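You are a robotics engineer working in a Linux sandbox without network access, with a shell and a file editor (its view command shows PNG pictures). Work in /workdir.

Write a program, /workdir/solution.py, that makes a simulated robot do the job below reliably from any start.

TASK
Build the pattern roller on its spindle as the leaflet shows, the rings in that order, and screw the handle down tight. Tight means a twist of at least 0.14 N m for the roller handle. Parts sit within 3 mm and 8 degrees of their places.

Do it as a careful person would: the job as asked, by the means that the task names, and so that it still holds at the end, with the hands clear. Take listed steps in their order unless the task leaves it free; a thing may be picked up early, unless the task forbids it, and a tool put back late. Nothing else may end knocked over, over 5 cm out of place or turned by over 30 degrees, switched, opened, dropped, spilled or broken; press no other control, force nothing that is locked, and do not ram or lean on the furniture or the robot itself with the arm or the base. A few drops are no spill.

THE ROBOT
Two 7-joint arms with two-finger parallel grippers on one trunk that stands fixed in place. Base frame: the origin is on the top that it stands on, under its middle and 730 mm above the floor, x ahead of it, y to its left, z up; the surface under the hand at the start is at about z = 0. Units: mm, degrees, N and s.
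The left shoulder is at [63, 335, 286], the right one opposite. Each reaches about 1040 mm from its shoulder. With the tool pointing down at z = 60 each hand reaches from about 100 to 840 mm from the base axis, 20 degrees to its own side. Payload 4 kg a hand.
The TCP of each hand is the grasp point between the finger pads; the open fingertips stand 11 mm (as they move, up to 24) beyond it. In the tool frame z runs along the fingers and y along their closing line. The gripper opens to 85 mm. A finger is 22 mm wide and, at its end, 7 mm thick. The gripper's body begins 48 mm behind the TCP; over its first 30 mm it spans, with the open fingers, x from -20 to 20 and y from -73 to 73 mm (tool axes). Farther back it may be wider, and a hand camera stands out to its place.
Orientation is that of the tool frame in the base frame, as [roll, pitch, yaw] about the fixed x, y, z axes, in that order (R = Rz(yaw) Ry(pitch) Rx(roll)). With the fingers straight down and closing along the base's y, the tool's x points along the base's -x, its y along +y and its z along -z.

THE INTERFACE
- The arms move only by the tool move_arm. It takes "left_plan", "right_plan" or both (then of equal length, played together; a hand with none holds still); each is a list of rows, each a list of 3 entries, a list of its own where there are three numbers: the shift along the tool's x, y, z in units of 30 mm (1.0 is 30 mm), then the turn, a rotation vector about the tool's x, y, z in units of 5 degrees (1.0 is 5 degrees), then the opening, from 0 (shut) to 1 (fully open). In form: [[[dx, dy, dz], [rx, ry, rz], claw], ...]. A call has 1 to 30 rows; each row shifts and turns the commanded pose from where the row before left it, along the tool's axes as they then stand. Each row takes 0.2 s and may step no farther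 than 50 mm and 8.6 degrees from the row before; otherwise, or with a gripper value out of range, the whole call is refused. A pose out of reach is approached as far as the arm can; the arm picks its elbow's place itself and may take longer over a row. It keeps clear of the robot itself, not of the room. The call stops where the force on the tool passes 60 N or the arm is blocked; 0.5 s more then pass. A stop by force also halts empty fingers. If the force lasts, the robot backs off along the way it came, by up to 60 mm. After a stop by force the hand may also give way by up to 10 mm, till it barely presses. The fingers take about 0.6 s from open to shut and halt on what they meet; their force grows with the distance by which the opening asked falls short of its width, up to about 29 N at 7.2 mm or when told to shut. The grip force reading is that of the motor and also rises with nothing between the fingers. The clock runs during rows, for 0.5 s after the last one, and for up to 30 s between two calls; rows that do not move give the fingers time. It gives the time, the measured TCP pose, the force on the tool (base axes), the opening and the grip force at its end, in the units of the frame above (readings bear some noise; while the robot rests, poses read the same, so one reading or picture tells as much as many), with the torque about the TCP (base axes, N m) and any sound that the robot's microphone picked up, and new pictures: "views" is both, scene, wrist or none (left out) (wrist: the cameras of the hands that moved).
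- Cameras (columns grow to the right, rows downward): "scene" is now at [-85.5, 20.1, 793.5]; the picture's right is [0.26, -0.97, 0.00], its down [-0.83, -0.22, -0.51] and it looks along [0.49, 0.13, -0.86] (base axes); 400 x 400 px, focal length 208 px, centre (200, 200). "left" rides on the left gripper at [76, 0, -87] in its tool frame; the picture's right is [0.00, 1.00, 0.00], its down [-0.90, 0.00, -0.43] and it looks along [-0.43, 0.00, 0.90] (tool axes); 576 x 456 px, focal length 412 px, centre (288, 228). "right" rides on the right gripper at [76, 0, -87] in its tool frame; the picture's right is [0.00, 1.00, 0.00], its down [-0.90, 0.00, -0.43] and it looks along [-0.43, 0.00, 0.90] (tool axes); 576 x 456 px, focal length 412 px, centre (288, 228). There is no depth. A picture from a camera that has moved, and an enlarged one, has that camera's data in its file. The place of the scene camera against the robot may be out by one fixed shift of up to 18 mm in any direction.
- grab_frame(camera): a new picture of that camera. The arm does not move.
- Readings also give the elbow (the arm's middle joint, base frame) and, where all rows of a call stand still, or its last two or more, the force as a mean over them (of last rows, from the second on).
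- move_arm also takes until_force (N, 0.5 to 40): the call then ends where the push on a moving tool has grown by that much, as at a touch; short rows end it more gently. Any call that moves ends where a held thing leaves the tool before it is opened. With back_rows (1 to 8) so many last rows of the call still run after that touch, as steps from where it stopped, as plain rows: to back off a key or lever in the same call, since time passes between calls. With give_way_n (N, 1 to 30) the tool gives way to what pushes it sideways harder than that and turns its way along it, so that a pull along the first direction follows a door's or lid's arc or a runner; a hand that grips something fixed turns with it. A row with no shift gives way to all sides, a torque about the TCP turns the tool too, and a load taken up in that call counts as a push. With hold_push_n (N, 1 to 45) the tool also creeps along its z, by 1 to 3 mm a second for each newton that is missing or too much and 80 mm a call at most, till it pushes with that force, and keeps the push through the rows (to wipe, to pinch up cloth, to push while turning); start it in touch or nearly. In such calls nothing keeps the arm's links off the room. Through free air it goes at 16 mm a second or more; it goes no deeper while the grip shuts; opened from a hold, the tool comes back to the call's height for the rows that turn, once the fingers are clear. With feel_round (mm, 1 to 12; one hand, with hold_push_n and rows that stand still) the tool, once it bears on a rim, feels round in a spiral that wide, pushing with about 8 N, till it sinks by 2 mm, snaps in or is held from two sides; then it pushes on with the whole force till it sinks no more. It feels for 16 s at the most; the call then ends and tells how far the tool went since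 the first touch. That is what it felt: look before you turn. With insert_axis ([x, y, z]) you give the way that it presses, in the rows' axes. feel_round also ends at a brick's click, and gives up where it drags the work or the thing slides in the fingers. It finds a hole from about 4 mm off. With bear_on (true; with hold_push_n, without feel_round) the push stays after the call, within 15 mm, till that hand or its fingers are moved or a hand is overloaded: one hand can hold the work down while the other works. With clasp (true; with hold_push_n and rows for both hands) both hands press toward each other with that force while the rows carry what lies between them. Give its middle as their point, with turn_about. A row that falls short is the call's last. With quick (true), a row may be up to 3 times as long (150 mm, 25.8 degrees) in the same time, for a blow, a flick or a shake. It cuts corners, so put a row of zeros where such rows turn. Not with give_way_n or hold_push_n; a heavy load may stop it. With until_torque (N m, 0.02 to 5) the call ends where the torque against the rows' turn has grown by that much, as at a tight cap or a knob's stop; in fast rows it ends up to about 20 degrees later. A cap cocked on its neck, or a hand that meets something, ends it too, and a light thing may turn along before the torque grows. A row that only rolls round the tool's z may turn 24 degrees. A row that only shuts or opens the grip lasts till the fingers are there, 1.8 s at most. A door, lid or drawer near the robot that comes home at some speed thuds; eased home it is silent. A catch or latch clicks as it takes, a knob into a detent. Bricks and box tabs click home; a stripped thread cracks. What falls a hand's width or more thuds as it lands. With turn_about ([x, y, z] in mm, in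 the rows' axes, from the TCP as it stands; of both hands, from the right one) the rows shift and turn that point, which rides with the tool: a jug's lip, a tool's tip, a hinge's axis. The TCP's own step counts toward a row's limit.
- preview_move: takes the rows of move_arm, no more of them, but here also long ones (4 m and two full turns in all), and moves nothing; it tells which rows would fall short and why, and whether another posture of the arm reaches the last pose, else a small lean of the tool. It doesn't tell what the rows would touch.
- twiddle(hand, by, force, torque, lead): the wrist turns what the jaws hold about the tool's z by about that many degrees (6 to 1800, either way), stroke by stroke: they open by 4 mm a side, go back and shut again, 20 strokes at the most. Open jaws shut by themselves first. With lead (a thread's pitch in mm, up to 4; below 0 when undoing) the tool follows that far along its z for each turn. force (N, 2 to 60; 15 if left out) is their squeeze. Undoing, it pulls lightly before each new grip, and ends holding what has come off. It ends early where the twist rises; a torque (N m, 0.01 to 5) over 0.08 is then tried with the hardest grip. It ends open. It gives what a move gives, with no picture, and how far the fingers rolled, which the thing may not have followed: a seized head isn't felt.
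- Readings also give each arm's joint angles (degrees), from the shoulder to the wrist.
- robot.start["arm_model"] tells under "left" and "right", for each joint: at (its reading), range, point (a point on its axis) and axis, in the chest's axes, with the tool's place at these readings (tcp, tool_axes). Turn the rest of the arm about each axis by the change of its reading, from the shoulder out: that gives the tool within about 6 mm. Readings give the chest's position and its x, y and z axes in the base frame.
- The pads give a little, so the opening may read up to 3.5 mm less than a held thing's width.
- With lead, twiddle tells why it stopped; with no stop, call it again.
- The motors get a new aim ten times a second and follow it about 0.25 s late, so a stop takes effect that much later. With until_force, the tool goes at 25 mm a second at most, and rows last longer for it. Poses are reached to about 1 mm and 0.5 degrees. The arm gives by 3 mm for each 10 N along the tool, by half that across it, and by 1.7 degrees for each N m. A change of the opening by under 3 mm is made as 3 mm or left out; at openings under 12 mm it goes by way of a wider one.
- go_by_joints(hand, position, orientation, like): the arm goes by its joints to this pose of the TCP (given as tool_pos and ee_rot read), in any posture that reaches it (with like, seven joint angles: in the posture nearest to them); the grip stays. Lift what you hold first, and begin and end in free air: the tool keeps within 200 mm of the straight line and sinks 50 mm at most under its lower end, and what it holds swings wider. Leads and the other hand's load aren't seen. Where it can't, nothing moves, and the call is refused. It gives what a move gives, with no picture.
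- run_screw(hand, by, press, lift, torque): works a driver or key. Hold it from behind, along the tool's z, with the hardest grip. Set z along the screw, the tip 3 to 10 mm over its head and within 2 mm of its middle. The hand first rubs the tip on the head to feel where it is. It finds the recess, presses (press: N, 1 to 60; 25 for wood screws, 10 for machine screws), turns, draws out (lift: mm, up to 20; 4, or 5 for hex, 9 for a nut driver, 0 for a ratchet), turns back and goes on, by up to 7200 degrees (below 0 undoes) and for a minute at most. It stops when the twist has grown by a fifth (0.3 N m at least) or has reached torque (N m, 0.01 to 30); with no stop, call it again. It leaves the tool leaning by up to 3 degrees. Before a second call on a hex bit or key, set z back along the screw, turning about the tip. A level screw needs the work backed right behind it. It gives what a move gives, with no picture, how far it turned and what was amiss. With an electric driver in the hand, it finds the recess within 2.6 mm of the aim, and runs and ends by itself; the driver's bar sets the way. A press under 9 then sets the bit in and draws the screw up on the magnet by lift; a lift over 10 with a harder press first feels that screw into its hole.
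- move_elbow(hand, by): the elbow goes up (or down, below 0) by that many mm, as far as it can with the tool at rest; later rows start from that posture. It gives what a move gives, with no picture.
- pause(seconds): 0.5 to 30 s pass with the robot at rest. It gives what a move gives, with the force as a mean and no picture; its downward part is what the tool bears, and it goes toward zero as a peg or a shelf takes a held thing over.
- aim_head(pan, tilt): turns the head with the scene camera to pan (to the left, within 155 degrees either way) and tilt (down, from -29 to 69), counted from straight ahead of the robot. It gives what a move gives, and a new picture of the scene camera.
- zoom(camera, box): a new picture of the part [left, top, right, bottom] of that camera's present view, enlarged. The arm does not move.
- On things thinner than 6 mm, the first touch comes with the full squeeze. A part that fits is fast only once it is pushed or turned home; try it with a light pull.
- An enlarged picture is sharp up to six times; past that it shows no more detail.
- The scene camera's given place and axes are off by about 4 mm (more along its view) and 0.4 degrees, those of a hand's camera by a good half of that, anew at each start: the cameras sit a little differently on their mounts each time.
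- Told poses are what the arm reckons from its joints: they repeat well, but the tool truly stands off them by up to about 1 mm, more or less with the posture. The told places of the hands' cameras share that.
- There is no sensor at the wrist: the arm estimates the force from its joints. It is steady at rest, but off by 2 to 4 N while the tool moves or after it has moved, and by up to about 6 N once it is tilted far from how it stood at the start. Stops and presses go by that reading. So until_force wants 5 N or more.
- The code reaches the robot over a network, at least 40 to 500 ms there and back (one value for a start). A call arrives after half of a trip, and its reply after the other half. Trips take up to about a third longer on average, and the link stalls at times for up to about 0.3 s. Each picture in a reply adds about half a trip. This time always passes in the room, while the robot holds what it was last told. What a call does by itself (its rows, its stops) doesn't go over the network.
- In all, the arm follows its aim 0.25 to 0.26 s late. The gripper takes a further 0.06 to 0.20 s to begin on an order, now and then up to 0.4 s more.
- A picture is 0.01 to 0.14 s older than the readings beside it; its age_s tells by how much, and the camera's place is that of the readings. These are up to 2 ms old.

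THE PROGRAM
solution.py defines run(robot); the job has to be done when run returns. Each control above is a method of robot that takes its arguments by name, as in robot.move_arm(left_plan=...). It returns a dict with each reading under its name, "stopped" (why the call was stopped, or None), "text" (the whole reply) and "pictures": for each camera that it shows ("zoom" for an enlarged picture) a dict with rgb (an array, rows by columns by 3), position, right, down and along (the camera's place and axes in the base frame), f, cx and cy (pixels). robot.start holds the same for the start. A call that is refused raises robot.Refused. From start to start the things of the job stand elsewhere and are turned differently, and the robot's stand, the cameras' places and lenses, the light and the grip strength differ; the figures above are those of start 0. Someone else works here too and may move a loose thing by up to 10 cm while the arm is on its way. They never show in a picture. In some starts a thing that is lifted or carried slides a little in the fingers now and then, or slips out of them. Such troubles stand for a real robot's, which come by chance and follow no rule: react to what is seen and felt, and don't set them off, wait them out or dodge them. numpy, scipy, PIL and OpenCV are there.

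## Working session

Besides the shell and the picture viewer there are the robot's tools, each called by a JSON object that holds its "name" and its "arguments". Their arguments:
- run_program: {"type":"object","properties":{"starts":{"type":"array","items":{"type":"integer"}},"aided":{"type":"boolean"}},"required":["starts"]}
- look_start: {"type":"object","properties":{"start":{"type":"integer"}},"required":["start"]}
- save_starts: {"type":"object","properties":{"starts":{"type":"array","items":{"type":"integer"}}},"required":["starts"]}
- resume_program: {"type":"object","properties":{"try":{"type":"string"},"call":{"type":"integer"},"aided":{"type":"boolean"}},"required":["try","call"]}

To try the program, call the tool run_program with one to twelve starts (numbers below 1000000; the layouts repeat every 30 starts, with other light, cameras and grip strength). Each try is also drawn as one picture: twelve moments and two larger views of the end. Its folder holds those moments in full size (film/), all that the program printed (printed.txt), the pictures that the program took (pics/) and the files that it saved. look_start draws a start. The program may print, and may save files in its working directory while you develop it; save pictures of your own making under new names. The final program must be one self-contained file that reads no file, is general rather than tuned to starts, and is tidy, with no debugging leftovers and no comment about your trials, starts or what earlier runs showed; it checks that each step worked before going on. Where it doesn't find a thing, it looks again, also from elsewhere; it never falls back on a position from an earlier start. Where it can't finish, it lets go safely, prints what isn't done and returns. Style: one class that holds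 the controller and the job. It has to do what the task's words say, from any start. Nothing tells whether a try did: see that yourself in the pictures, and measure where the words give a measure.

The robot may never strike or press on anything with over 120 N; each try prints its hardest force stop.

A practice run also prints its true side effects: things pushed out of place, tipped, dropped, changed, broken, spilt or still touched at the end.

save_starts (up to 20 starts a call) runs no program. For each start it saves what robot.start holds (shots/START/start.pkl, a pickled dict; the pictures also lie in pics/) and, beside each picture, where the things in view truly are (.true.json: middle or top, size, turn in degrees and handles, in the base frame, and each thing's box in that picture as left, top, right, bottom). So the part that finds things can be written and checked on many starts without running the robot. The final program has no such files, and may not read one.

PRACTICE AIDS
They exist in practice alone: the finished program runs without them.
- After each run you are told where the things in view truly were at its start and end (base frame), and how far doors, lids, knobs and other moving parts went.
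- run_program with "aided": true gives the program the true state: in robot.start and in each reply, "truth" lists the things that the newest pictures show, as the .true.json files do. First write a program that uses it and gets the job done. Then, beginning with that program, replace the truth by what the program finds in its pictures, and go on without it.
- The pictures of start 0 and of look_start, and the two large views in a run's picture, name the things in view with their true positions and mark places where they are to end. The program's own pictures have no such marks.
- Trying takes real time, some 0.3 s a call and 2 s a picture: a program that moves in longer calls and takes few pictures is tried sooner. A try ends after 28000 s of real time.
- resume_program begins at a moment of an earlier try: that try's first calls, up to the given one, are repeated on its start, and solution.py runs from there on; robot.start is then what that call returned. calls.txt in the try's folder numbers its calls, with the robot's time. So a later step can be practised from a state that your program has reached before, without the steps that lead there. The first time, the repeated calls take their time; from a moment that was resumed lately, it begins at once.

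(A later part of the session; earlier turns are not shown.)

```bash
cd /workdir && wc -l src/* && cat src/mk.sh
```

```text
   507 src/a_head.py
   618 src/b_job.py
  1125 src/core.py
    68 src/hook.py
     4 src/mk.sh
  2322 total
#!/bin/bash
cd /workdir/src; cat a_head.py b_job.py > core.py
if [ "$1" = final ]; then cp core.py ../solution.py; else cat core.py hook.py $2 > ../solution.py; fi
python3 -m py_compile ../solution.py
```

```bash
cd /workdir && cat src/a_head.py
```

```text
"""Builds the pattern roller on its spindle and screws the handle down.

The hand cameras find the board and the parts by colour, and edge models fitted to enlarged pictures
give their poses. Each part is gripped where the hand has room, measured again between the fingers
and threaded onto the spindle under a force guard. The handle goes from one hand to the other, hole
downward, and is turned till the wrist feels it tight.

Units are mm, degrees and N. A pose is a 4 x 4 matrix; a part's own z is its axis.
"""
from collections import namedtuple
from functools import lru_cache, partial
from itertools import product
from types import SimpleNamespace

import cv2
import numpy as np
from scipy import ndimage
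from scipy.spatial.transform import Rotation

# Colour limits are logarithms of red/green, blue/green and brightness, relative to the board's wood.
Kind = namedtuple("Kind", "name width height colours")
BLUE = Kind("blue guide ring", 58, 10, (((-3, 0.33, -1.5), (-0.33, 3, 3)),))
GREEN = Kind("green guide ring", 52, 10, (((-3, -3, -1.5), (-0.3, 0.05, 3)),))
LEAF = Kind("leaf pattern ring", 46, 15, (((0.32, -0.4, -1.5), (3, 0.15, 3)),))
WAVE = Kind("wave pattern ring", 46, 15, (((0.1, 0.42, -1.5), (3, 3, 3)),))
DAISY = Kind("daisy pattern ring", 46, 15, (((-0.2, 0.06, -0.3), (0.03, 0.25, 3)), ((-0.25, 0.06, 0.3), (0.03, 0.4, 3))))
COLLAR = Kind("brass collar", 34, 10, (((-0.25, -3, -1.5), (0.32, -0.42, 3)), ((-0.25, -3, 0.25), (0.0, -0.04, 3))))
HANDLE = Kind("roller handle", 24, 68, (((0.06, -0.24, -1.5), (0.32, 0.2, -0.1)),))
KINDS = (BLUE, GREEN, LEAF, WAVE, DAISY, COLLAR, HANDLE)
LEAFLET_ORDER = (BLUE, LEAF, DAISY, WAVE, LEAF, DAISY, WAVE, BLUE, COLLAR)

BOARD, BLOCK, LEAFLET = (280, 440, 12), (80, 80, 67), (135, 420, 265)
FLANGE_TOP, BAR_TOP, TIP = 91, 198, 225
THREAD_START, PITCH = 217, 1.25
TIGHT = 0.36        # N m: well over the 0.14 asked for, well under what would turn the board

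SIDE = {"left": 1, "right": -1}
OTHER = {"left": "right", "right": "left"}
DOWN = np.diag([-1.0, 1.0, -1.0])
CRUISE = 310        # the TCP's height on the way, clear of the spindle and the leaflet
HANDOVER = (400, 0, 360)
# Places to look from, as x, y, z and yaw of the left hand; the right hand's are mirrored.
LOOKOUTS = ((250, 230, 520, 0), (420, 170, 480, 180), (300, 250, 480, 90), (400, 200, 480, 20), (230, 130, 480, 180))

CELL = 2.0          # the floor plan's cell; parts are drawn into it as seen at PLAN_HEIGHT
PLAN_HEIGHT = 22
GRID = np.stack(np.meshgrid(np.arange(0, 720, CELL), np.arange(-520, 620, CELL), indexing="ij"), axis=-1)
X, Y, Z = np.eye(3)


# ---------------------------------------------------------------- poses

def unit(v):
    return v / np.linalg.norm(v, axis=-1, keepdims=True)


def turn(axis, degrees):
    return Rotation.from_rotvec(np.radians(degrees) * np.asarray(axis, float)).as_matrix()


def pose(p=(0, 0, 0), R=np.eye(3)):
    T = np.eye(4)
    T[:3, :3], T[:3, 3] = R, p
    return T


def carry(T, points):
    return np.asarray(points, float) @ T[:3, :3].T + T[:3, 3]


def nudge(T, step):
    """T moved by step[:3] and turned by the rotation vector step[3:] (radians), in its own axes."""
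    return T @ pose(step[:3], Rotation.from_rotvec(step[3:]).as_matrix())


def offset(A, B):
    """The step that nudges pose A to pose B."""
    D = np.linalg.inv(A) @ B
    return np.r_[D[:3, 3], Rotation.from_matrix(D[:3, :3]).as_rotvec()]


def at_height(T, z):
    return pose((T[0, 3], T[1, 3], z), T[:3, :3])


def lean(direction):
    """Degrees between a direction's line and the vertical."""
    return np.degrees(np.arccos(min(abs(direction[2]), 1)))


# ---------------------------------------------------------------- the robot's build

def posture(hand, T):
    """Joint angles that reach T with the elbow up."""
    side, upper, lower = -SIDE[hand], 420.8, 314.4
    wrist = carry(T, (0, 0, -309.5)) - (60, -330 * side, 285.8)
    swing, reach = np.degrees(np.arctan2(wrist[1], wrist[0])), np.clip(np.linalg.norm(wrist), 110, 735)
    elbow = 180 - np.degrees(np.arccos((upper ** 2 + lower ** 2 - reach ** 2) / (2 * upper * lower)))
    shoulder = np.degrees(np.arctan2(np.hypot(*wrist[:2]), wrist[2])
                          - np.arccos((upper ** 2 + reach ** 2 - lower ** 2) / (2 * upper * reach)))
    forearm = turn(Z, swing) @ turn(Y, shoulder + elbow)
    twist, bend, roll = Rotation.from_matrix(forearm.T @ T[:3, :3]).as_euler("ZYZ", degrees=True)
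    return np.array([side * swing, shoulder, 0, elbow, -side * twist, bend, -side * roll % 360 - 180])


def reachable(hand, T):
    joints = posture(hand, T)
    return joints[3] > 15 and np.all(abs(joints) < (170, 120, 170, 143, 150, 113, 165))


def with_wrist(hand, T, angle):
    """T rolled about the tool's z so that the last joint stands at this angle."""
    return T @ pose(R=turn(Z, SIDE[hand] * (angle - posture(hand, T)[6])))


def upright(hand, p, yaw, limit=160):
    """The tool pointing down at p, as near to this yaw as the wrist allows."""
    T = pose(p, turn(Z, yaw) @ DOWN)
    return with_wrist(hand, T, np.clip(posture(hand, T)[6], -limit, limit))


def fingertip(gap):
    """How far the fingertips stand beyond the TCP at this opening."""
    return np.sqrt(57.15 ** 2 - (gap / 2 - 6) ** 2) - 33


@lru_cache
def hand_surface(gap):
    """Points on the outside of the hand, in the tool's axes."""
    def block(*spans):
        return np.array(list(product(*(np.linspace(a, b, int((b - a) / step) + 2) for a, b, step in spans))))

    tip, half = fingertip(gap), gap / 2
    finger = np.array([(11, half + 7, tip), (11, half + 13, tip - 7), (11, half + 16, tip - 25),
                       (19, half + 27, tip - 38), (20, half + 32, tip - 50), (20, 69, -80), (30, 45, -100)])
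    outside = np.column_stack([np.interp(np.arange(0, 6.1, 1 / 3), range(7), column) for column in finger.T])
    inside = np.array([(w, min(half, y), z) for w, y, z in outside])
    points = [np.vstack([outside, inside, (outside + inside) / 2]) * (x, y, 1) for x in (-1, 0, 1) for y in (-1, 1)]
    points += [circle(38 + 7 * (z < -240), z, 20)[0] for z in range(-95, -330, -20)]
    points += [block((-20, 20, 5), (-25, 25, 5), (-49, -48, 9)), block((-20, 20, 40), (-25, 25, 5), (-90, -55, 8)),
               block((-55, -31, 12), (-25, 25, 9), (-121, -83, 13)), block((40, 96, 12), (-15, 15, 9), (-115, -83, 16)),
               block((40, 78, 20), (-48, 48, 12), (-166, -141, 25))]
    return np.vstack(points)


def box_distance(points, size):
    """Distance of points from a box that stands on the origin."""
    beyond = abs(points - size[2] / 2 * Z) - np.divide(size, 2)
    return np.linalg.norm(np.maximum(beyond, 0), axis=1) + np.minimum(beyond.max(axis=1), 0)


def post_distance(points, posts):
    """Distance of points from the nearest of some upright cylinders (x, y, radius, top)."""
    posts = np.array(posts, float)
    aside = np.linalg.norm(points[:, None, :2] - posts[:, :2], axis=2) - posts[:, 2]
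    return np.maximum(aside, points[:, 2:] - posts[:, 3]).min(axis=1)


# ---------------------------------------------------------------- pictures

def make_view(picture):
    axes = np.column_stack([picture[k] for k in ("right", "down", "along")])
    told = pose(picture["position"], Rotation.from_matrix(axes).as_matrix())
    log = np.log(cv2.GaussianBlur(picture["rgb"].astype(np.float32), (0, 0), 0.9) + 8)
    tone = np.dstack([log[..., 0] - log[..., 1], log[..., 2] - log[..., 1], log.mean(axis=2)])
    return SimpleNamespace(told=told, cam=told, f=picture["f"], tone=tone, size=np.array(tone.shape[1::-1]),
                           centre=np.array([picture["cx"], picture["cy"]]) - 0.5)


def project(view, points):
    q = carry(np.linalg.inv(view.cam), points)
    return view.centre + view.f * q[..., :2] / np.maximum(q[..., 2:], 1)


def along_sight(view, point, z):
    """The point at height z that the camera sees in line with the given one."""
    eye = view.cam[:3, 3]
    return eye + (point - eye) * (z - eye[2]) / (point[2] - eye[2])


def sample(image, pixels, unseen=None):
    pixels = np.asarray(pixels, np.float32)
    border = {"borderMode": cv2.BORDER_REPLICATE} if unseen is None else {"borderValue": unseen}
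    return cv2.remap(image.astype(np.float32, copy=False), pixels[..., 0], pixels[..., 1], cv2.INTER_LINEAR, **border)


def outline(view, points):
    """Mask of the pixels that the convex hull of the points covers."""
    mask = np.zeros(view.tone.shape[:2], np.uint8)
    cv2.fillConvexPoly(mask, cv2.convexHull(np.clip(project(view, points), -1e4, 1e4).round().astype(np.int32)), 1)
    return mask > 0


def coloured(view, kind):
    tone = view.tone - view.wood
    return np.any([np.all((tone > low) & (tone < high), axis=-1) for low, high in kind.colours], axis=0)


# ---------------------------------------------------------------- edge models
# A model takes the camera's place in its own axes and gives points and directions of the edges in sight.

def circle(radius, z, count):
    a = (np.arange(count) + 0.5) * 2 * np.pi / count
    out = np.column_stack([np.cos(a), np.sin(a), 0 * a])
    return radius * out + z * Z, np.cross(Z, out)


def line(a, b, count):
    a, b = np.array(a, float), np.array(b, float)
    return a + np.linspace(0.08, 0.92, count)[:, None] * (b - a), np.tile(unit(b - a), (count, 1))


def rectangle(depth, width, z, count):
    ends = [(x * depth / 2, y * width / 2, z) for x, y in ((1, 1), (-1, 1), (-1, -1), (1, -1))]
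    return join(*(line(ends[i - 1], ends[i], count) for i in range(4)))


def join(*edges):
    return tuple(np.vstack(part) for part in zip(*edges))


def keep(edge, wanted):
    return edge[0][wanted], edge[1][wanted]


def unhidden(edge, eye, radius, top):
    """The part of a level edge that a post on the z axis does not hide."""
    start = edge[0][:, :2]
    run = (eye[:2] - start) * (top - edge[0][:, 2:]) / (eye[2] - edge[0][:, 2:])
    nearest = np.clip(-np.sum(start * run, axis=1) / np.sum(run * run, axis=1), 0, 1)
    return keep(edge, np.linalg.norm(start + nearest[:, None] * run, axis=1) > radius)


def corners(size):
    return np.array(list(product((-0.5, 0.5), (-0.5, 0.5), (0, 1)))) * size


@lru_cache
def part_hull(kind):
    if kind is HANDLE:
        return corners((kind.width, kind.width, kind.height)) - kind.height / 2 * Z
    return np.vstack([circle(kind.width / 2, z * kind.height / 2, 24)[0] for z in (-1, 1)])


def ring_edges(kind, eye):
    face = np.copysign(kind.height / 2 - 0.3, eye[2])
    foot = circle(kind.width / 2 - 0.1, -face, 60)
    facing = np.sum(unit(foot[0] * (1, 1, 0)) * unit(eye - foot[0]), axis=1) > 0.05
    hole = [circle(4.4, face, 20)] if kind is COLLAR else []
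    return join(circle(kind.width / 2 - 0.1, face, 90), keep(foot, facing), *hole)


def handle_edges(eye, rounding=2.0):
    half = part_hull(HANDLE).max(axis=0) - rounding
    found = []
    for axis, signs in product(range(3), product((-1, 1), repeat=2)):
        along, corner = np.eye(3)[axis], np.insert(signs, axis, 0)
        sight = eye - corner * half
        for side in (-1, 1):
            out = unit(side * unit(np.cross(along, sight)) + rounding * sight / (sight @ sight))
            if np.all(np.delete(out * corner, axis) > 0):
                middle = corner * half + rounding * out
                found.append(line(middle - half * along, middle + half * along, int(half[axis]) + 4))
    return join(*found)


def part_edges(kind):
    return handle_edges if kind is HANDLE else partial(ring_edges, kind)


def spindle_edges(level, eye):
    """The spindle as it shows above a stack of this height."""
    front = unit(eye * (1, 1, 0))
    flank, chamfer = 3.9 * np.cross(Z, front), circle(3.9, TIP - 1.1, 24)
    edges = [circle(3.04, TIP, 24), keep(chamfer, chamfer[0] @ front < 0)]
    edges += [line(side * flank + max(level, BAR_TOP) * Z, side * flank + (TIP - 1) * Z, 8) for side in (-1, 1)]
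    if level < BAR_TOP:
        edges.append(unhidden(rectangle(13.6, 13.6, BAR_TOP + 0.3, 8), eye, 4.5, TIP))
        edges += [line((x, y, level), (x, y, BAR_TOP), 1 + (BAR_TOP - level) // 14)
                  for x, y in product((-6.8, 6.8), repeat=2) if max(eye[0] * x, eye[1] * y) > 49]
    if level == FLANGE_TOP:
        edges.append(unhidden(circle(16.9, FLANGE_TOP - 1, 48), eye, 9.5, BAR_TOP))
        edges.append(unhidden(rectangle(79.6, 79.6, BLOCK[2], 10), eye, 14, TIP))
    return join(*edges)


def edge_profiles(view, T, edges, reach):
    """Colour contrast across a model's edges, up to `reach` mm to either side of them."""
    eye = carry(np.linalg.inv(T), view.cam[:3, 3])
    points, along = edges(eye)
    normals = unit(np.cross(along, points - eye))
    at = project(view, carry(T, points))
    tangent = unit(project(view, carry(T, points + along)) - at + 1e-9)
    across = project(view, carry(T, points + normals)) - at
    across -= tangent * np.sum(across * tangent, axis=1, keepdims=True)
    scale = np.clip(np.median(np.linalg.norm(across, axis=1)), 0.3, 30)
    steps = np.arange(-int(reach * scale) - 3, int(reach * scale) + 4) / scale
    pixels = at[:, None] + steps[:, None] * across[:, None]
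    tones = sum(sample(view.tone, pixels + shift * tangent[:, None]) for shift in (-2, 0, 2)) / 3
    contrast = np.linalg.norm((tones[:, 2:] - tones[:, :-2]) * (2, 1.5, 1), axis=2)
    seen = np.all((at > 2) & (at < view.size - 3), axis=1)
    return points, normals, steps[1:-1], contrast * seen[:, None]


def find_edges(view, T, edges, reach):
    """For each point of a model: how far off along its normal the picture's edge is, and how clear."""
    points, normals, steps, contrast = edge_profiles(view, T, edges, reach)
    inner = contrast[:, 1:-1]
    clear = inner / (inner + 0.12) * ((inner >= contrast[:, :-2]) & (inner > contrast[:, 2:]))
    best = np.argmax(clear * np.exp(-0.5 * (steps[1:-1] / (0.7 * reach)) ** 2), axis=1)
    rows = np.arange(len(best))
    a, b, c = (contrast[rows, best + i] for i in range(3))
    shift = np.clip((a - c) / np.minimum(2 * (a - 2 * b + c), -1e-6), -0.5, 0.5)
    return points, normals, steps[best + 1] + shift * (steps[1] - steps[0]), clear[rows, best]


def fit(views, edges, guess, spread, axes=np.eye(3), reach=4.0, finest=0.6, mount=None):
    """Fit a model to pictures; gives its pose, a score from 0 to 1 and the camera's mount.

    `spread` says how unsure the guess is along and about `axes`. If `mount`, the camera's offset from
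    its told place, is given, that is refined as well.
    """
    T, into = guess, np.kron(np.eye(2), axes.T @ guess[:3, :3])
    units = np.repeat((1, np.pi / 180), 3)
    trust = np.zeros((12, 12))
    trust[:6, :6] = into.T @ np.diag((units * spread) ** -2.0) @ into
    trust[6:, 6:] = np.diag((units * (2, 2, 3, 0.2, 0.2, 0.2)) ** -2.0)
    for width in (*np.geomspace(reach, finest, 9), finest, finest):
        info, marks = trust.copy(), []
        pull = -trust @ np.r_[offset(guess, T), np.zeros(6) if mount is None else mount]
        for view in views:
            if mount is not None:
                view.cam = nudge(view.told, mount)
            points, normals, miss, clear = find_edges(view, T, edges, width)
            J = np.hstack([normals, np.cross(points, normals), np.zeros((len(points), 6))])
            if mount is not None:
                seen = np.linalg.inv(view.cam) @ T
                towards = normals @ seen[:3, :3].T
                J[:, 6:] = -np.hstack([towards, np.cross(carry(seen, points), towards)])
            weight = (2 * clear / width) ** 2 / (1 + (miss / (0.4 * width)) ** 2)
            info, pull = info + J.T @ (J * weight[:, None]), pull + J.T @ (miss * weight)
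            marks.append(np.mean(clear * np.exp(-0.5 * (miss / (0.6 * finest)) ** 2)))
        step = np.linalg.solve(info, pull)
        T, mount = nudge(T, step[:6]), None if mount is None else mount + step[6:]
    return T, np.mean(marks), mount


def best_fit(views, edges, guesses, spread, **options):
    return max((fit(views, edges, guess, spread, **options)[:2] for guess in guesses), key=lambda found: found[1])


def colour_match(view, kind, T):
    """How well the kind's colour fills the part's outline and ends there, from -1 to 1."""
    hull, mask = part_hull(kind), coloured(view, kind)
    inside = outline(view, carry(T, hull))
    around = outline(view, carry(T, hull + 4 * unit(hull))) & ~inside
    return mask[inside].mean() - mask[around].mean() if inside.any() and around.any() else 0.0


def square_up(view, kind, T):
    """T turned about the ring's axis so that its x and y run along the sides of the square hole."""
    face = np.copysign(kind.height / 2 - 0.5, carry(np.linalg.inv(T), view.cam[:3, 3])[2])
    angles, marks = np.arange(-45, 45, 0.5), []
    for angle in angles:
        contrast = edge_profiles(view, T @ pose(R=turn(Z, angle)), lambda eye: rectangle(16, 16, face, 14), 1.2)[3]
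        marks.append((contrast / (contrast + 0.2)).reshape(4, 14, -1).mean(axis=1).max(axis=1).mean())
    return T @ pose(R=turn(Z, angles[ndimage.gaussian_filter1d(marks, 3, mode="wrap").argmax()]))


def locate(views, kind, spot, heading):
    """Pose of a loose part that the first view shows at this spot of the floor plan, or None."""
    if kind is HANDLE:
        turns = [turn(Z, heading + swing) @ turn(Y, 90 + dip) @ turn(Z, roll)
                 for swing in (-8, 0, 8) for dip, roll in ((0, 0), (18, 0), (-18, 0), (0, 25), (0, -25))]
        turns += [turn(Z, swing) for swing in range(0, 90, 15)]
    else:
        turns = [np.eye(3)] + [turn(Z, swing) @ turn(Y, dip) for dip in (25, 55, 90) for swing in range(0, 360, 45)]
    for floors in ((0, BOARD[2]), (30, BLOCK[2])):
        guesses = [pose(along_sight(views[0], np.r_[spot, PLAN_HEIGHT], floor - (part_hull(kind) @ R[2]).min()), R)
                   for R in turns for floor in floors]
        T, score = best_fit(views, part_edges(kind), guesses, (8, 8, 8, 10, 10, 10), reach=5)
        if score > 0.45 and colour_match(views[0], kind, T) > 0.25:
            return T
    return None


def settle(view, kind, T, board):
    """The pose made level if it nearly is, and put at rest on what is nearly under it."""
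    up = T[:3, np.argmax(abs(T[2, :3]))]
    if lean(up) < 4:
        T = pose(T[:3, 3], Rotation.align_vectors([Z], [up * np.sign(up[2])])[0].as_matrix() @ T[:3, :3])
    rim = carry(np.linalg.inv(board) @ T, part_hull(kind))
    floor = np.max([np.all(abs(rim[:, :2]) < np.divide(size[:2], 2) - 3, axis=1) * size[2] for size in (BOARD, BLOCK)], axis=0)
    gap = (rim[:, 2] - floor).min()
    return pose(along_sight(view, T[:3, 3], T[2, 3] - gap), T[:3, :3]) if abs(gap) < 4 else T


def shows_hole(view, T):
    """Whether the end of the handle that faces the camera has the dark threaded hole."""
    face = np.copysign(HANDLE.height / 2, carry(np.linalg.inv(T), view.cam[:3, 3])[2])
    middle, rim = (np.median(sample(view.tone[..., 2], project(view, carry(T, circle(radius, face, 32)[0]))[None]))
                   for radius in (2.5, 8.5))
    return middle < rim - 0.25


# ---------------------------------------------------------------- the floor plan

def from_above(view, image, z, unseen=0):
    """An image that is aligned with the view, laid out on the floor plan at height z."""
    return sample(image, project(view, np.insert(GRID, 2, z, axis=2)), unseen)


def disc(radius):
    return cv2.getStructuringElement(cv2.MORPH_ELLIPSE, (2 * int(radius / CELL) + 1,) * 2)


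def best_match(plan, template, headings):
    """Score and pose of the place and heading at which a template suits a floor plan best."""
    size, shape = int(np.hypot(*template.shape)) // 2 * 2 + 1, np.array(template.shape[::-1])
    found = []
    for heading in headings:
        M = cv2.getRotationMatrix2D((shape - 1) / 2, heading, 1)
        M[:, 2] += (size - shape) / 2
        match = cv2.filter2D(plan, -1, cv2.warpAffine(template, M, (size, size)), borderType=cv2.BORDER_CONSTANT)
        peak = np.unravel_index(match.argmax(), match.shape)
        found.append((match[peak], pose((*GRID[peak], 0), turn(Z, heading))))
    return max(found, key=lambda entry: entry[0])


def find_board(views):
    """Pose of the board, a rectangle that is yellower than the table, or None."""
    wood = np.zeros(GRID.shape[:2], np.float32)
    for view in views:
        blue = from_above(view, view.tone[..., 1], BOARD[2], np.nan)
        seen = np.isfinite(blue) & (GRID[..., 0] < 560) & (abs(GRID[..., 1]) < 480)
        wood[seen] += np.clip((np.percentile(blue[seen], 80) - 0.17 - blue[seen]) / 0.08, -1, 1)
    inside = np.ones((int(BOARD[0] / CELL), int(BOARD[1] / CELL)), np.float32)
    score, board = best_match(np.clip(wood, -1, 1), np.pad(inside, 8, constant_values=-1) / inside.size, range(-88, 91, 4))
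    if score < 0.5:
        return None
    return fit(views, lambda eye: rectangle(*BOARD, 30), board, (10, 10, 0.01, 0.01, 0.01, 5), reach=12, finest=3)[0]


def find_leaflet(views, board):
    """Pose of the leaflet's foot, a long bright edge behind the board, or None."""
    rise = np.zeros(GRID.shape[:2], np.float32)
    for view in views:
        light = from_above(view, view.tone[..., 2], 0, np.nan)
        rise[3:-3] = np.fmax(rise[3:-3], np.minimum(light[6:] - light[:-6], 0.4))
    behind = GRID[..., 0] - board[0, 3] - BOARD[0] / 2
    foot = np.ones((5, int(LEAFLET[1] / CELL)), np.float32)
    score, leaflet = best_match(rise * ((behind > 8) & (behind < 160)), foot / foot.size, range(-15, 16))
    return leaflet if score > 0.15 else None


def part_plan(view, kind):
    """Floor plan of where the view shows the kind's colour."""
    mask = coloured(view, kind)
    if kind is DAISY:
        light = np.uint8(np.clip(view.tone[..., 2] * 40, 0, 255))
        mask &= light > cv2.resize(cv2.medianBlur(light[::4, ::4], 41), tuple(view.size)) + 5.0
    return from_above(view, mask, PLAN_HEIGHT) > 0.5


def find_blobs(plan, kind):
    """The patches in a floor plan that may be parts of this kind: fill, spot and heading of each."""
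    mask = cv2.morphologyEx(np.uint8(plan), cv2.MORPH_OPEN, disc(3)).astype(np.float32)
    radius = 30 if kind is HANDLE else kind.width / 2
    area = kind.width * kind.height if kind is HANDLE else 0.87 * np.pi * radius ** 2
    found = []
    for _ in range(6):
        fill = cv2.filter2D(mask, -1, disc(radius).astype(np.float32)) * CELL ** 2 / area
        peak = np.unravel_index(fill.argmax(), fill.shape)
        if fill[peak] < 0.25:
            break
        patch = (np.linalg.norm(GRID - GRID[peak], axis=2) < 1.5 * radius) & (mask > 0)
        long = np.linalg.eigh(np.cov(GRID[patch].T))[1][:, 1]
        found.append(SimpleNamespace(fill=fill[peak], spot=GRID[patch].mean(axis=0),
                                     heading=np.degrees(np.arctan2(long[1], long[0]))))
        mask[patch] = 0
    return found


def grasp_options(kind, T):
    """Ways to grip a part, the plainest first: cost, tool pose, the part's width there and the opening."""
    if kind is HANDLE:
        turns = [R for R in Rotation.create_group("O").as_matrix().round()]
        shifts = (0, 8, -8, 16, -16, 24, -24)
    else:
        turns = [turn(Z, swing) @ turn(X, flip) for swing in range(0, 360, 10) for flip in (0, 180)]
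        shifts = (0, 5, -5)
    options = []
    for R, tilt in product(turns, range(-60, 61, 10)):
        tool = T @ pose(R=R @ turn(Y, tilt))
        if tool[2, 2] > -0.75:
            continue
        length, width, depth = np.ptp(part_hull(kind) @ R, axis=0).round()
        full = min(depth, 24)
        for shift, held, room in product(shifts, (full + 2, full - 1.5, full - 3, full - 4.5, full / 2), (14, 8)):
            if abs(shift) < length / 2 - 6:
                cost = (0.12 * abs(tilt) + 0.03 * lean(tool[:3, 2]) + 8 * abs(full - 1.5 - held) / full
                        + 0.15 * abs(shift) + 0.2 * (14 - room) + 8 * (abs(tilt) > 35) + 6 * (width > 60))
                reach = (held - depth / 2) * np.cos(np.radians(tilt)) - fingertip(width)
                options.append((cost, tool @ pose((shift, 0, reach)), width, width + room))
    return sorted(options, key=lambda option: option[0])
```

```bash
cd /workdir && sed -n 1,330p src/b_job.py
```

```text
class RollerJob:
    """Moves the arms, keeps track of the scene and does the job step by step."""

    def __init__(self, robot):
        self.robot = robot
        self.readings = dict(robot.start)
        self.aim = {hand: self.tool(hand) for hand in SIDE}
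        self.opening = {hand: 1.0 for hand in SIDE}
        self.lens = {hand: make_view(robot.start["pictures"][hand]) for hand in SIDE}
        for hand, lens in self.lens.items():
            lens.told = np.linalg.inv(self.tool(hand)) @ lens.told
        self.mount = {hand: np.zeros(6) for hand in SIDE}
        self.out = set(SIDE)        # the hands that are not parked
        self.held = {}              # by hand: kind, width and pose in the tool of what it holds
        self.wood, self.spindle = {}, {}
        self.board = self.leaflet = None
        self.plans = {kind: np.zeros(GRID.shape[:2], bool) for kind in KINDS}
        self.stack = []
        self.begun = False          # whether the part in turn has been in a hand

    # ------------------------------------------------------------ the job

    def build(self):
        steps = [("finding the spindle", self.prepare)]
        steps += [(kind.name, partial(self.add_ring, kind)) for kind in LEAFLET_ORDER]
        steps += [("setting the handle on", self.add_handle), ("tightening the handle", self.tighten)]
        for index, (name, step) in enumerate(steps):
            if not self.attempt(name, step):
                print("Not done:", ", ".join(name for name, _ in steps[index:]))
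                break
        else:
            print("The roller is built and its handle is tight.")
        for hand in list(self.out):
            self.attempt("clearing the hands", partial(self.park, hand))

    def attempt(self, name, step, tries=7):
        """Run a step; when it fails, free the hands and run it again."""
        for _ in range(tries):
            try:
                step()
                return True
            except (RuntimeError, self.robot.Refused) as trouble:
                print(f"{name}: {trouble}")
            for hand in list(self.out):
                try:
                    self.free(hand)
                except (RuntimeError, self.robot.Refused) as trouble:
                    print(f"freeing the {hand} hand: {trouble}")
        return False

    def prepare(self):
        self.survey()
        for hand in SIDE:
            self.calibrate(hand)

    def add_ring(self, kind):
        """Thread a ring or the collar onto the spindle and see it seated."""
        caught = self.on_spindle(self.active, kind) if self.begun else None
        if not self.seated(kind, caught):
            hand = self.pick(kind) if caught is None else self.grasp(kind, caught)
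            if self.held[hand].tilt > 35:
                self.set_down(hand)
                hand = self.pick(kind)
            self.thread(hand)
            if not self.seated(kind, self.on_spindle(hand, kind)):
                raise RuntimeError("it is not seated on the stack")
        self.stack.append(kind)
        self.begun = False

    def add_handle(self):
        """Set the handle on the stud, hole downward, and start it on the thread."""
        for _ in range(3):
            giver = self.pick(HANDLE)
            part = self.held[giver].pose
            if abs(part[0, 2]) > np.cos(np.radians(12)) and abs(part[0, 3]) < 7:
                break
            self.set_down(giver)
        else:
            raise RuntimeError("it cannot be gripped by its middle")
        hand = self.hand_over(giver)
        self.thread(hand)
        self.twist(hand, 120, hold_push_n=5)
        self.release(hand, 46)

    def tighten(self):
        """Run the handle down stroke by stroke, turn it tight and see that it sits on the collar."""
        hand = self.active
        stands = self.on_spindle(hand, HANDLE)
        if stands is None:
            self.add_handle()
            raise RuntimeError("it had come off the stud")
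        z = stands[2, 3] + 28
        faces = with_wrist(hand, at_height(self.spindle[hand] @ pose(R=DOWN), z), 0)
        faces = faces @ pose(R=turn(Z, np.degrees(np.arctan2(*(faces[:3, :2].T @ stands[:3, 0])[::-1])) % 90))
        self.opening[hand] = 46 / 85
        self.travel(hand, at_height(self.wound_back(hand, faces), z + 70))
        self.guarded(hand, self.wound_back(hand, faces))
        for _ in range(12):
            self.align(hand, self.wound_back(hand, faces))
            self.grip(hand, 0)
            if abs(self.readings[hand + "_finger_gap"] - HANDLE.width) > 5:
                raise RuntimeError("the jaws did not close on the handle")
            rest = self.torque(hand)
            self.twist(hand, 120, until_torque=0.25)
            while (0.12 < self.torque(hand) - rest < TIGHT and SIDE[hand] * self.wrist(hand) < 165):
                self.roll(hand, 3, hold=2)
            twist, faces = self.torque(hand) - rest, self.tool(hand)
            faces = pose(carry(self.spindle[hand], (0, 0, faces[2, 3])), faces[:3, :3])
            self.grip(hand, 46)
            if twist >= TIGHT:
                break
        else:
            raise RuntimeError("it turns without getting tight")
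        if not self.seated(HANDLE, self.on_spindle(hand, HANDLE)):
            raise RuntimeError("it is tight but does not sit on the collar")

    # ------------------------------------------------------------ seeing

    @property
    def level(self):
        return FLANGE_TOP + sum(kind.height for kind in self.stack)

    @property
    def active(self):
        return min(self.out or SIDE)

    def look(self, hand, at=None):
        """A picture from the hand's camera, enlarged on the given points if there are any."""
        lens = self.lens[hand]
        if at is None:
            picture = self.note(self.robot.grab_frame(camera=hand))["pictures"][hand]
        else:
            lens.cam = nudge(self.tool(hand) @ lens.told, self.mount[hand])
            pixels = project(lens, at)
            half = lens.size / 2 * np.clip(np.max(np.ptp(pixels, axis=0) / lens.size), 1 / 5, 1)
            middle = np.clip((pixels.min(axis=0) + pixels.max(axis=0)) / 2, half, lens.size - half)
            box = np.r_[middle - half, middle + half].tolist()
            picture = self.note(self.robot.zoom(camera=hand, box=box))["pictures"]["zoom"]
        view = make_view(picture)
        view.cam, view.wood = nudge(view.told, self.mount[hand]), self.wood.get(hand)
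        return view

    def look_at(self, hand, kind, T, margin):
        hull = part_hull(kind)
        return self.look(hand, carry(T, hull + margin * unit(hull)))

    def overview(self, lookout):
        """A picture from each hand at this lookout."""
        x, y, z, yaw = lookout
        for hand in sorted(SIDE, key=lambda hand: -SIDE[hand] * self.tool(hand)[1, 3]):
            self.opening[hand] = 1.0
            self.travel(hand, upright(hand, (x, SIDE[hand] * y, z), SIDE[hand] * yaw), alone=False)
        return {hand: self.look(hand) for hand in SIDE}

    def survey(self):
        """Find the board and the leaflet, and draw the parts into the floor plans."""
        views = []
        for lookout in LOOKOUTS:
            views += self.overview(lookout).items()
            board = find_board([view for _, view in views])
            if board is not None:
                break
        else:
            raise RuntimeError("the board is not in sight")
        if self.spindle and np.linalg.norm(board[:3, 3] - self.board[:3, 3]) > 4:
            self.spindle = {hand: board.copy() for hand in SIDE}
        self.board, self.leaflet = board, find_leaflet([view for _, view in views], board)
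        for hand in SIDE:
            tones = [view.tone[outline(view, carry(board, 0.95 * corners(BOARD))) & (view.tone[..., 2] > 3.8)]
                     for owner, view in views if owner == hand]
            if not sum(map(len, tones)):
                raise RuntimeError(f"the {hand} camera does not show the board")
            self.wood[hand] = np.median(np.vstack(tones), axis=0)
        for hand, view in views:
            view.wood = self.wood[hand]
            self.draw(view)

    def draw(self, view):
        """Bring the floor plans up to date with what a whole picture shows."""
        fixed = [corners((88, 88, BLOCK[2] + 2)), corners((26, 26, TIP + 3)),
                 np.vstack([circle(33 if self.stack else 21, z, 16)[0] for z in (BLOCK[2], self.level + 2)])]
        hidden = np.any([outline(view, carry(self.board, points)) for points in fixed], axis=0)
        if self.leaflet is not None:
            stand = [(x, y, z) for x, z in ((-3, 0), (140, 270), (200, 0)) for y in (-222, 222)]
            hidden |= outline(view, carry(self.leaflet, stand))
        hidden[int(0.62 * view.size[1]):] = True    # the fingers
        seen = (from_above(view, ~hidden, PLAN_HEIGHT) > 0.99) & (GRID[..., 0] < self.board[0, 3] + 340)
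        for kind in KINDS:
            self.plans[kind][seen] = part_plan(view, kind)[seen]

    def forget(self, kind, spot):
        self.plans[kind][np.linalg.norm(GRID - spot, axis=2) < max(kind.width, kind.height) / 2 + 8] = False

    def calibrate(self, hand):
        """Measure the spindle and the camera's offset on the hand, from several sides."""
        def picture(p, yaw, back):
            self.travel(hand, upright(hand, p, yaw) @ pose((-back, 0, 0)))
            return self.look(hand, carry(self.board, np.vstack([corners((90, 90, 0)) + BLOCK[2] * Z,
                                                                corners((30, 30, 0)) + TIP * Z])))

        edges, spread = partial(spindle_edges, FLANGE_TOP), (3, 3, 0.05, 0.5, 0.5, 3)
        views = [picture(carry(self.board, CRUISE * Z), 180, 55)]
        guesses = [self.board @ pose((x, y, 0)) for x, y in product((-8, -4, 0, 4, 8), repeat=2)]
        rough, score = best_fit(views, edges, guesses, (3, 3, 3, 0.5, 0.5, 3))
        if score < 0.35:
            raise RuntimeError("the spindle is not on its block")
        views += [picture(along_sight(views[0], carry(rough, TIP * Z), TIP) + 25 * Z, yaw, 0) for yaw in (90, 180, 270)]
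        spindle, score, mount = fit(views, edges, at_height(rough, 0), spread, reach=6, mount=np.zeros(6))
        if score < 0.45:
            raise RuntimeError("the pictures of the spindle do not agree")
        self.spindle[hand], self.mount[hand] = spindle, mount

    def track_spindle(self, hand):
        """Measure the top of the spindle anew."""
        spindle = self.spindle[hand]
        view = self.look(hand, carry(spindle, corners((36, 36, 40)) + (TIP - 38) * Z))
        for span in ((0,), (-8, -4, 0, 4, 8)):
            guesses = [spindle @ pose((x, y, 0)) for x, y in product(span, repeat=2)]
            found, score = best_fit([view], partial(spindle_edges, self.level), guesses,
                                    (1.5, 1.5, 0.02, 0.02, 0.02, 1.5), reach=2.5)
            if score > 0.4:
                self.spindle[hand] = found
                return
        raise RuntimeError("the spindle is not where it was")

    def inspect(self, hand, kind, spot):
        """Look at a loose part from two sides; gives its pose, or None if it is not there."""
        inward = self.board[:2, 3] - spot
        middle = upright(hand, (*spot, CRUISE), np.degrees(np.arctan2(inward[1], inward[0])), limit=120)
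        swing = 40 * SIDE[hand] * np.copysign(1, posture(hand, middle)[6] - self.wrist(hand))
        self.travel(hand, middle @ pose(R=turn(Z, -swing)))
        self.draw(self.look(hand))
        blob = min(find_blobs(self.plans[kind], kind), key=lambda blob: np.linalg.norm(blob.spot - spot), default=None)
        if blob is None or np.linalg.norm(blob.spot - spot) > 40:
            return None
        region = np.vstack([circle(max(kind.width, kind.height) / 2 + 18, z, 8)[0] for z in (0, 45)]) + (*blob.spot, 0)
        views = [self.look(hand, region)]
        self.roll(hand, 2 * swing, hold=1)
        views.append(self.look(hand, region))
        T = locate(views, kind, blob.spot, blob.heading)
        if T is None:
            self.forget(kind, blob.spot)
            return None
        return settle(views[0], kind, T, self.board)

    def in_hand(self, hand):
        """Measure how the part sits between the fingers, and keep that."""
        held = self.holding(hand)
        view = self.look_at(hand, held.kind, self.tool(hand) @ held.pose, 9)
        tool = self.tool(hand)
        for slides, tilts in (((-3, 0, 3), (-6, 0, 6)), ((-12, -6, 0, 6, 12), (-30, -15, 0, 15, 30))):
            guesses = [tool @ pose(held.pose[:3, 3] + (x, 0, z), turn(Y, tilt) @ held.pose[:3, :3])
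                       for x, z, tilt in product(slides, slides, tilts)]
            T, score = best_fit([view], part_edges(held.kind), guesses, (5, 1, 5, 0.5, 10, 0.5), axes=tool[:3, :3])
            if score > 0.48:
                if held.kind not in (HANDLE, COLLAR):
                    T = square_up(view, held.kind, T)
                held.pose = np.linalg.inv(tool) @ T
                return held.pose
        raise RuntimeError("it cannot be made out between the fingers")

    def on_spindle(self, hand, kind):
        """Pose of the part in turn if it is on the spindle, else None."""
        spindle = self.spindle[hand]
        above = upright(hand, carry(spindle, (CRUISE + 40 * (kind is HANDLE)) * Z), 0)
        self.travel(hand, with_wrist(hand, above, np.clip(self.wrist(hand), -150, 150)) @ pose((70, 0, 0)))
        heights = np.arange(self.level, TIP, 6) + kind.height / 2
        view = self.look(hand, np.vstack([carry(spindle, 1.25 * part_hull(kind) + z * Z) for z in heights[[0, -1]]]))
        turns = [turn(Z, swing) for swing in range(0, 90, 10)] if kind is HANDLE else [np.eye(3)]
        guesses = [spindle @ pose(z * Z, R) for z in heights for R in turns]
        T, score = best_fit([view], part_edges(kind), guesses, (0.3, 0.3, 3, 3, 3, 6))
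        return T if score > 0.45 and colour_match(view, kind, T) > 0.25 else None

    def seated(self, kind, T):
        return T is not None and abs(T[2, 3] - kind.height / 2 - self.level) < 2.5 and lean(T[:3, 2]) < 6

    # ------------------------------------------------------------ room for the hand

    def clutter(self):
        """The loose parts of the floor plans as upright cylinders."""
        posts = []
        for kind in KINDS:
            for blob in find_blobs(self.plans[kind], kind):
                along = turn(Z, blob.heading)[:2, 0]
                posts += ([(*(blob.spot + reach * along), 15, 38) for reach in (-22, 0, 22)] if kind is HANDLE
                          else [(*blob.spot, kind.width / 2 + 1, 32)])
        return posts

    def room(self, hand, T, gap, clutter=()):
        """How far the hand at T is from the surface under it, and from everything else."""
        points = carry(T, hand_surface(gap))
        local = carry(np.linalg.inv(self.board), points)
        x, y = carry(self.spindle[hand], TIP * Z)[:2]
        tops = FLANGE_TOP + np.cumsum([kind.height for kind in self.stack])
        posts = [(x, y, 4, TIP), (x, y, 10, BAR_TOP), (x, y, 17, FLANGE_TOP), (0, 0, 50, 900),
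                 (60, 330, 62, 350), (60, -330, 62, 350), *clutter]
        distances = [box_distance(local, BLOCK), post_distance(points, posts)]
        for kind, top in zip(self.stack, tops):
            aside = np.hypot(points[:, 0] - x, points[:, 1] - y) - kind.width / 2
            distances.append(np.maximum(aside, abs(points[:, 2] - top + kind.height / 2) - kind.height / 2))
        if self.leaflet is not None:
            sheet = self.leaflet @ pose(R=turn(Y, np.degrees(np.arctan2(LEAFLET[0], LEAFLET[2])))) @ pose(100 * X)
            distances.append(box_distance(carry(np.linalg.inv(sheet), points), (204, LEAFLET[1] + 20, 300)))
        return min(points[:, 2].min(), box_distance(local, BOARD).min()), np.min(distances)

    def plan_grasp(self, kind, T):
        """The hand, tool pose, part width and opening of the best grip that has room."""
        clutter, best = self.clutter(), (np.inf, None)
        for cost, goal, width, gap in grasp_options(kind, T):
            if cost >= best[0]:
                break
            floor, room = self.room(self.active, goal, width, clutter)
            if floor < 1.2 or room < 1:
                continue
            way = [goal, goal @ pose(-35 * Z), goal @ pose(-70 * Z)]
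            way += [pose(rise * Z) @ way[-1] for rise in (60, 120, CRUISE - way[-1][2, 3])]
            hands = [hand for hand in SIDE if all(reachable(hand, way[i]) for i in (0, 2, -1))]
            room = min(self.room(self.active, step, gap, clutter)[1] for step in way) if hands else 0
            for hand in hands if room > 1.5 else ():
                total = (cost + max(0, 7 - room) ** 2 / 4 + 2 * (hand not in self.out)
                         + abs(posture(hand, goal)[6] - self.wrist(hand)) / 300)
                best = min(best, (total, (hand, goal, width, gap)), key=lambda entry: entry[0])
        if best[1] is None:
            raise RuntimeError("there is no room to grip it")
        return best[1]

    def plan_threading(self, hand):
        """The tool pose that holds the part on the spindle's axis, as low as the hand can take it."""
        held = self.held[hand]
        kind, back = held.kind, np.linalg.inv(held.pose)
```

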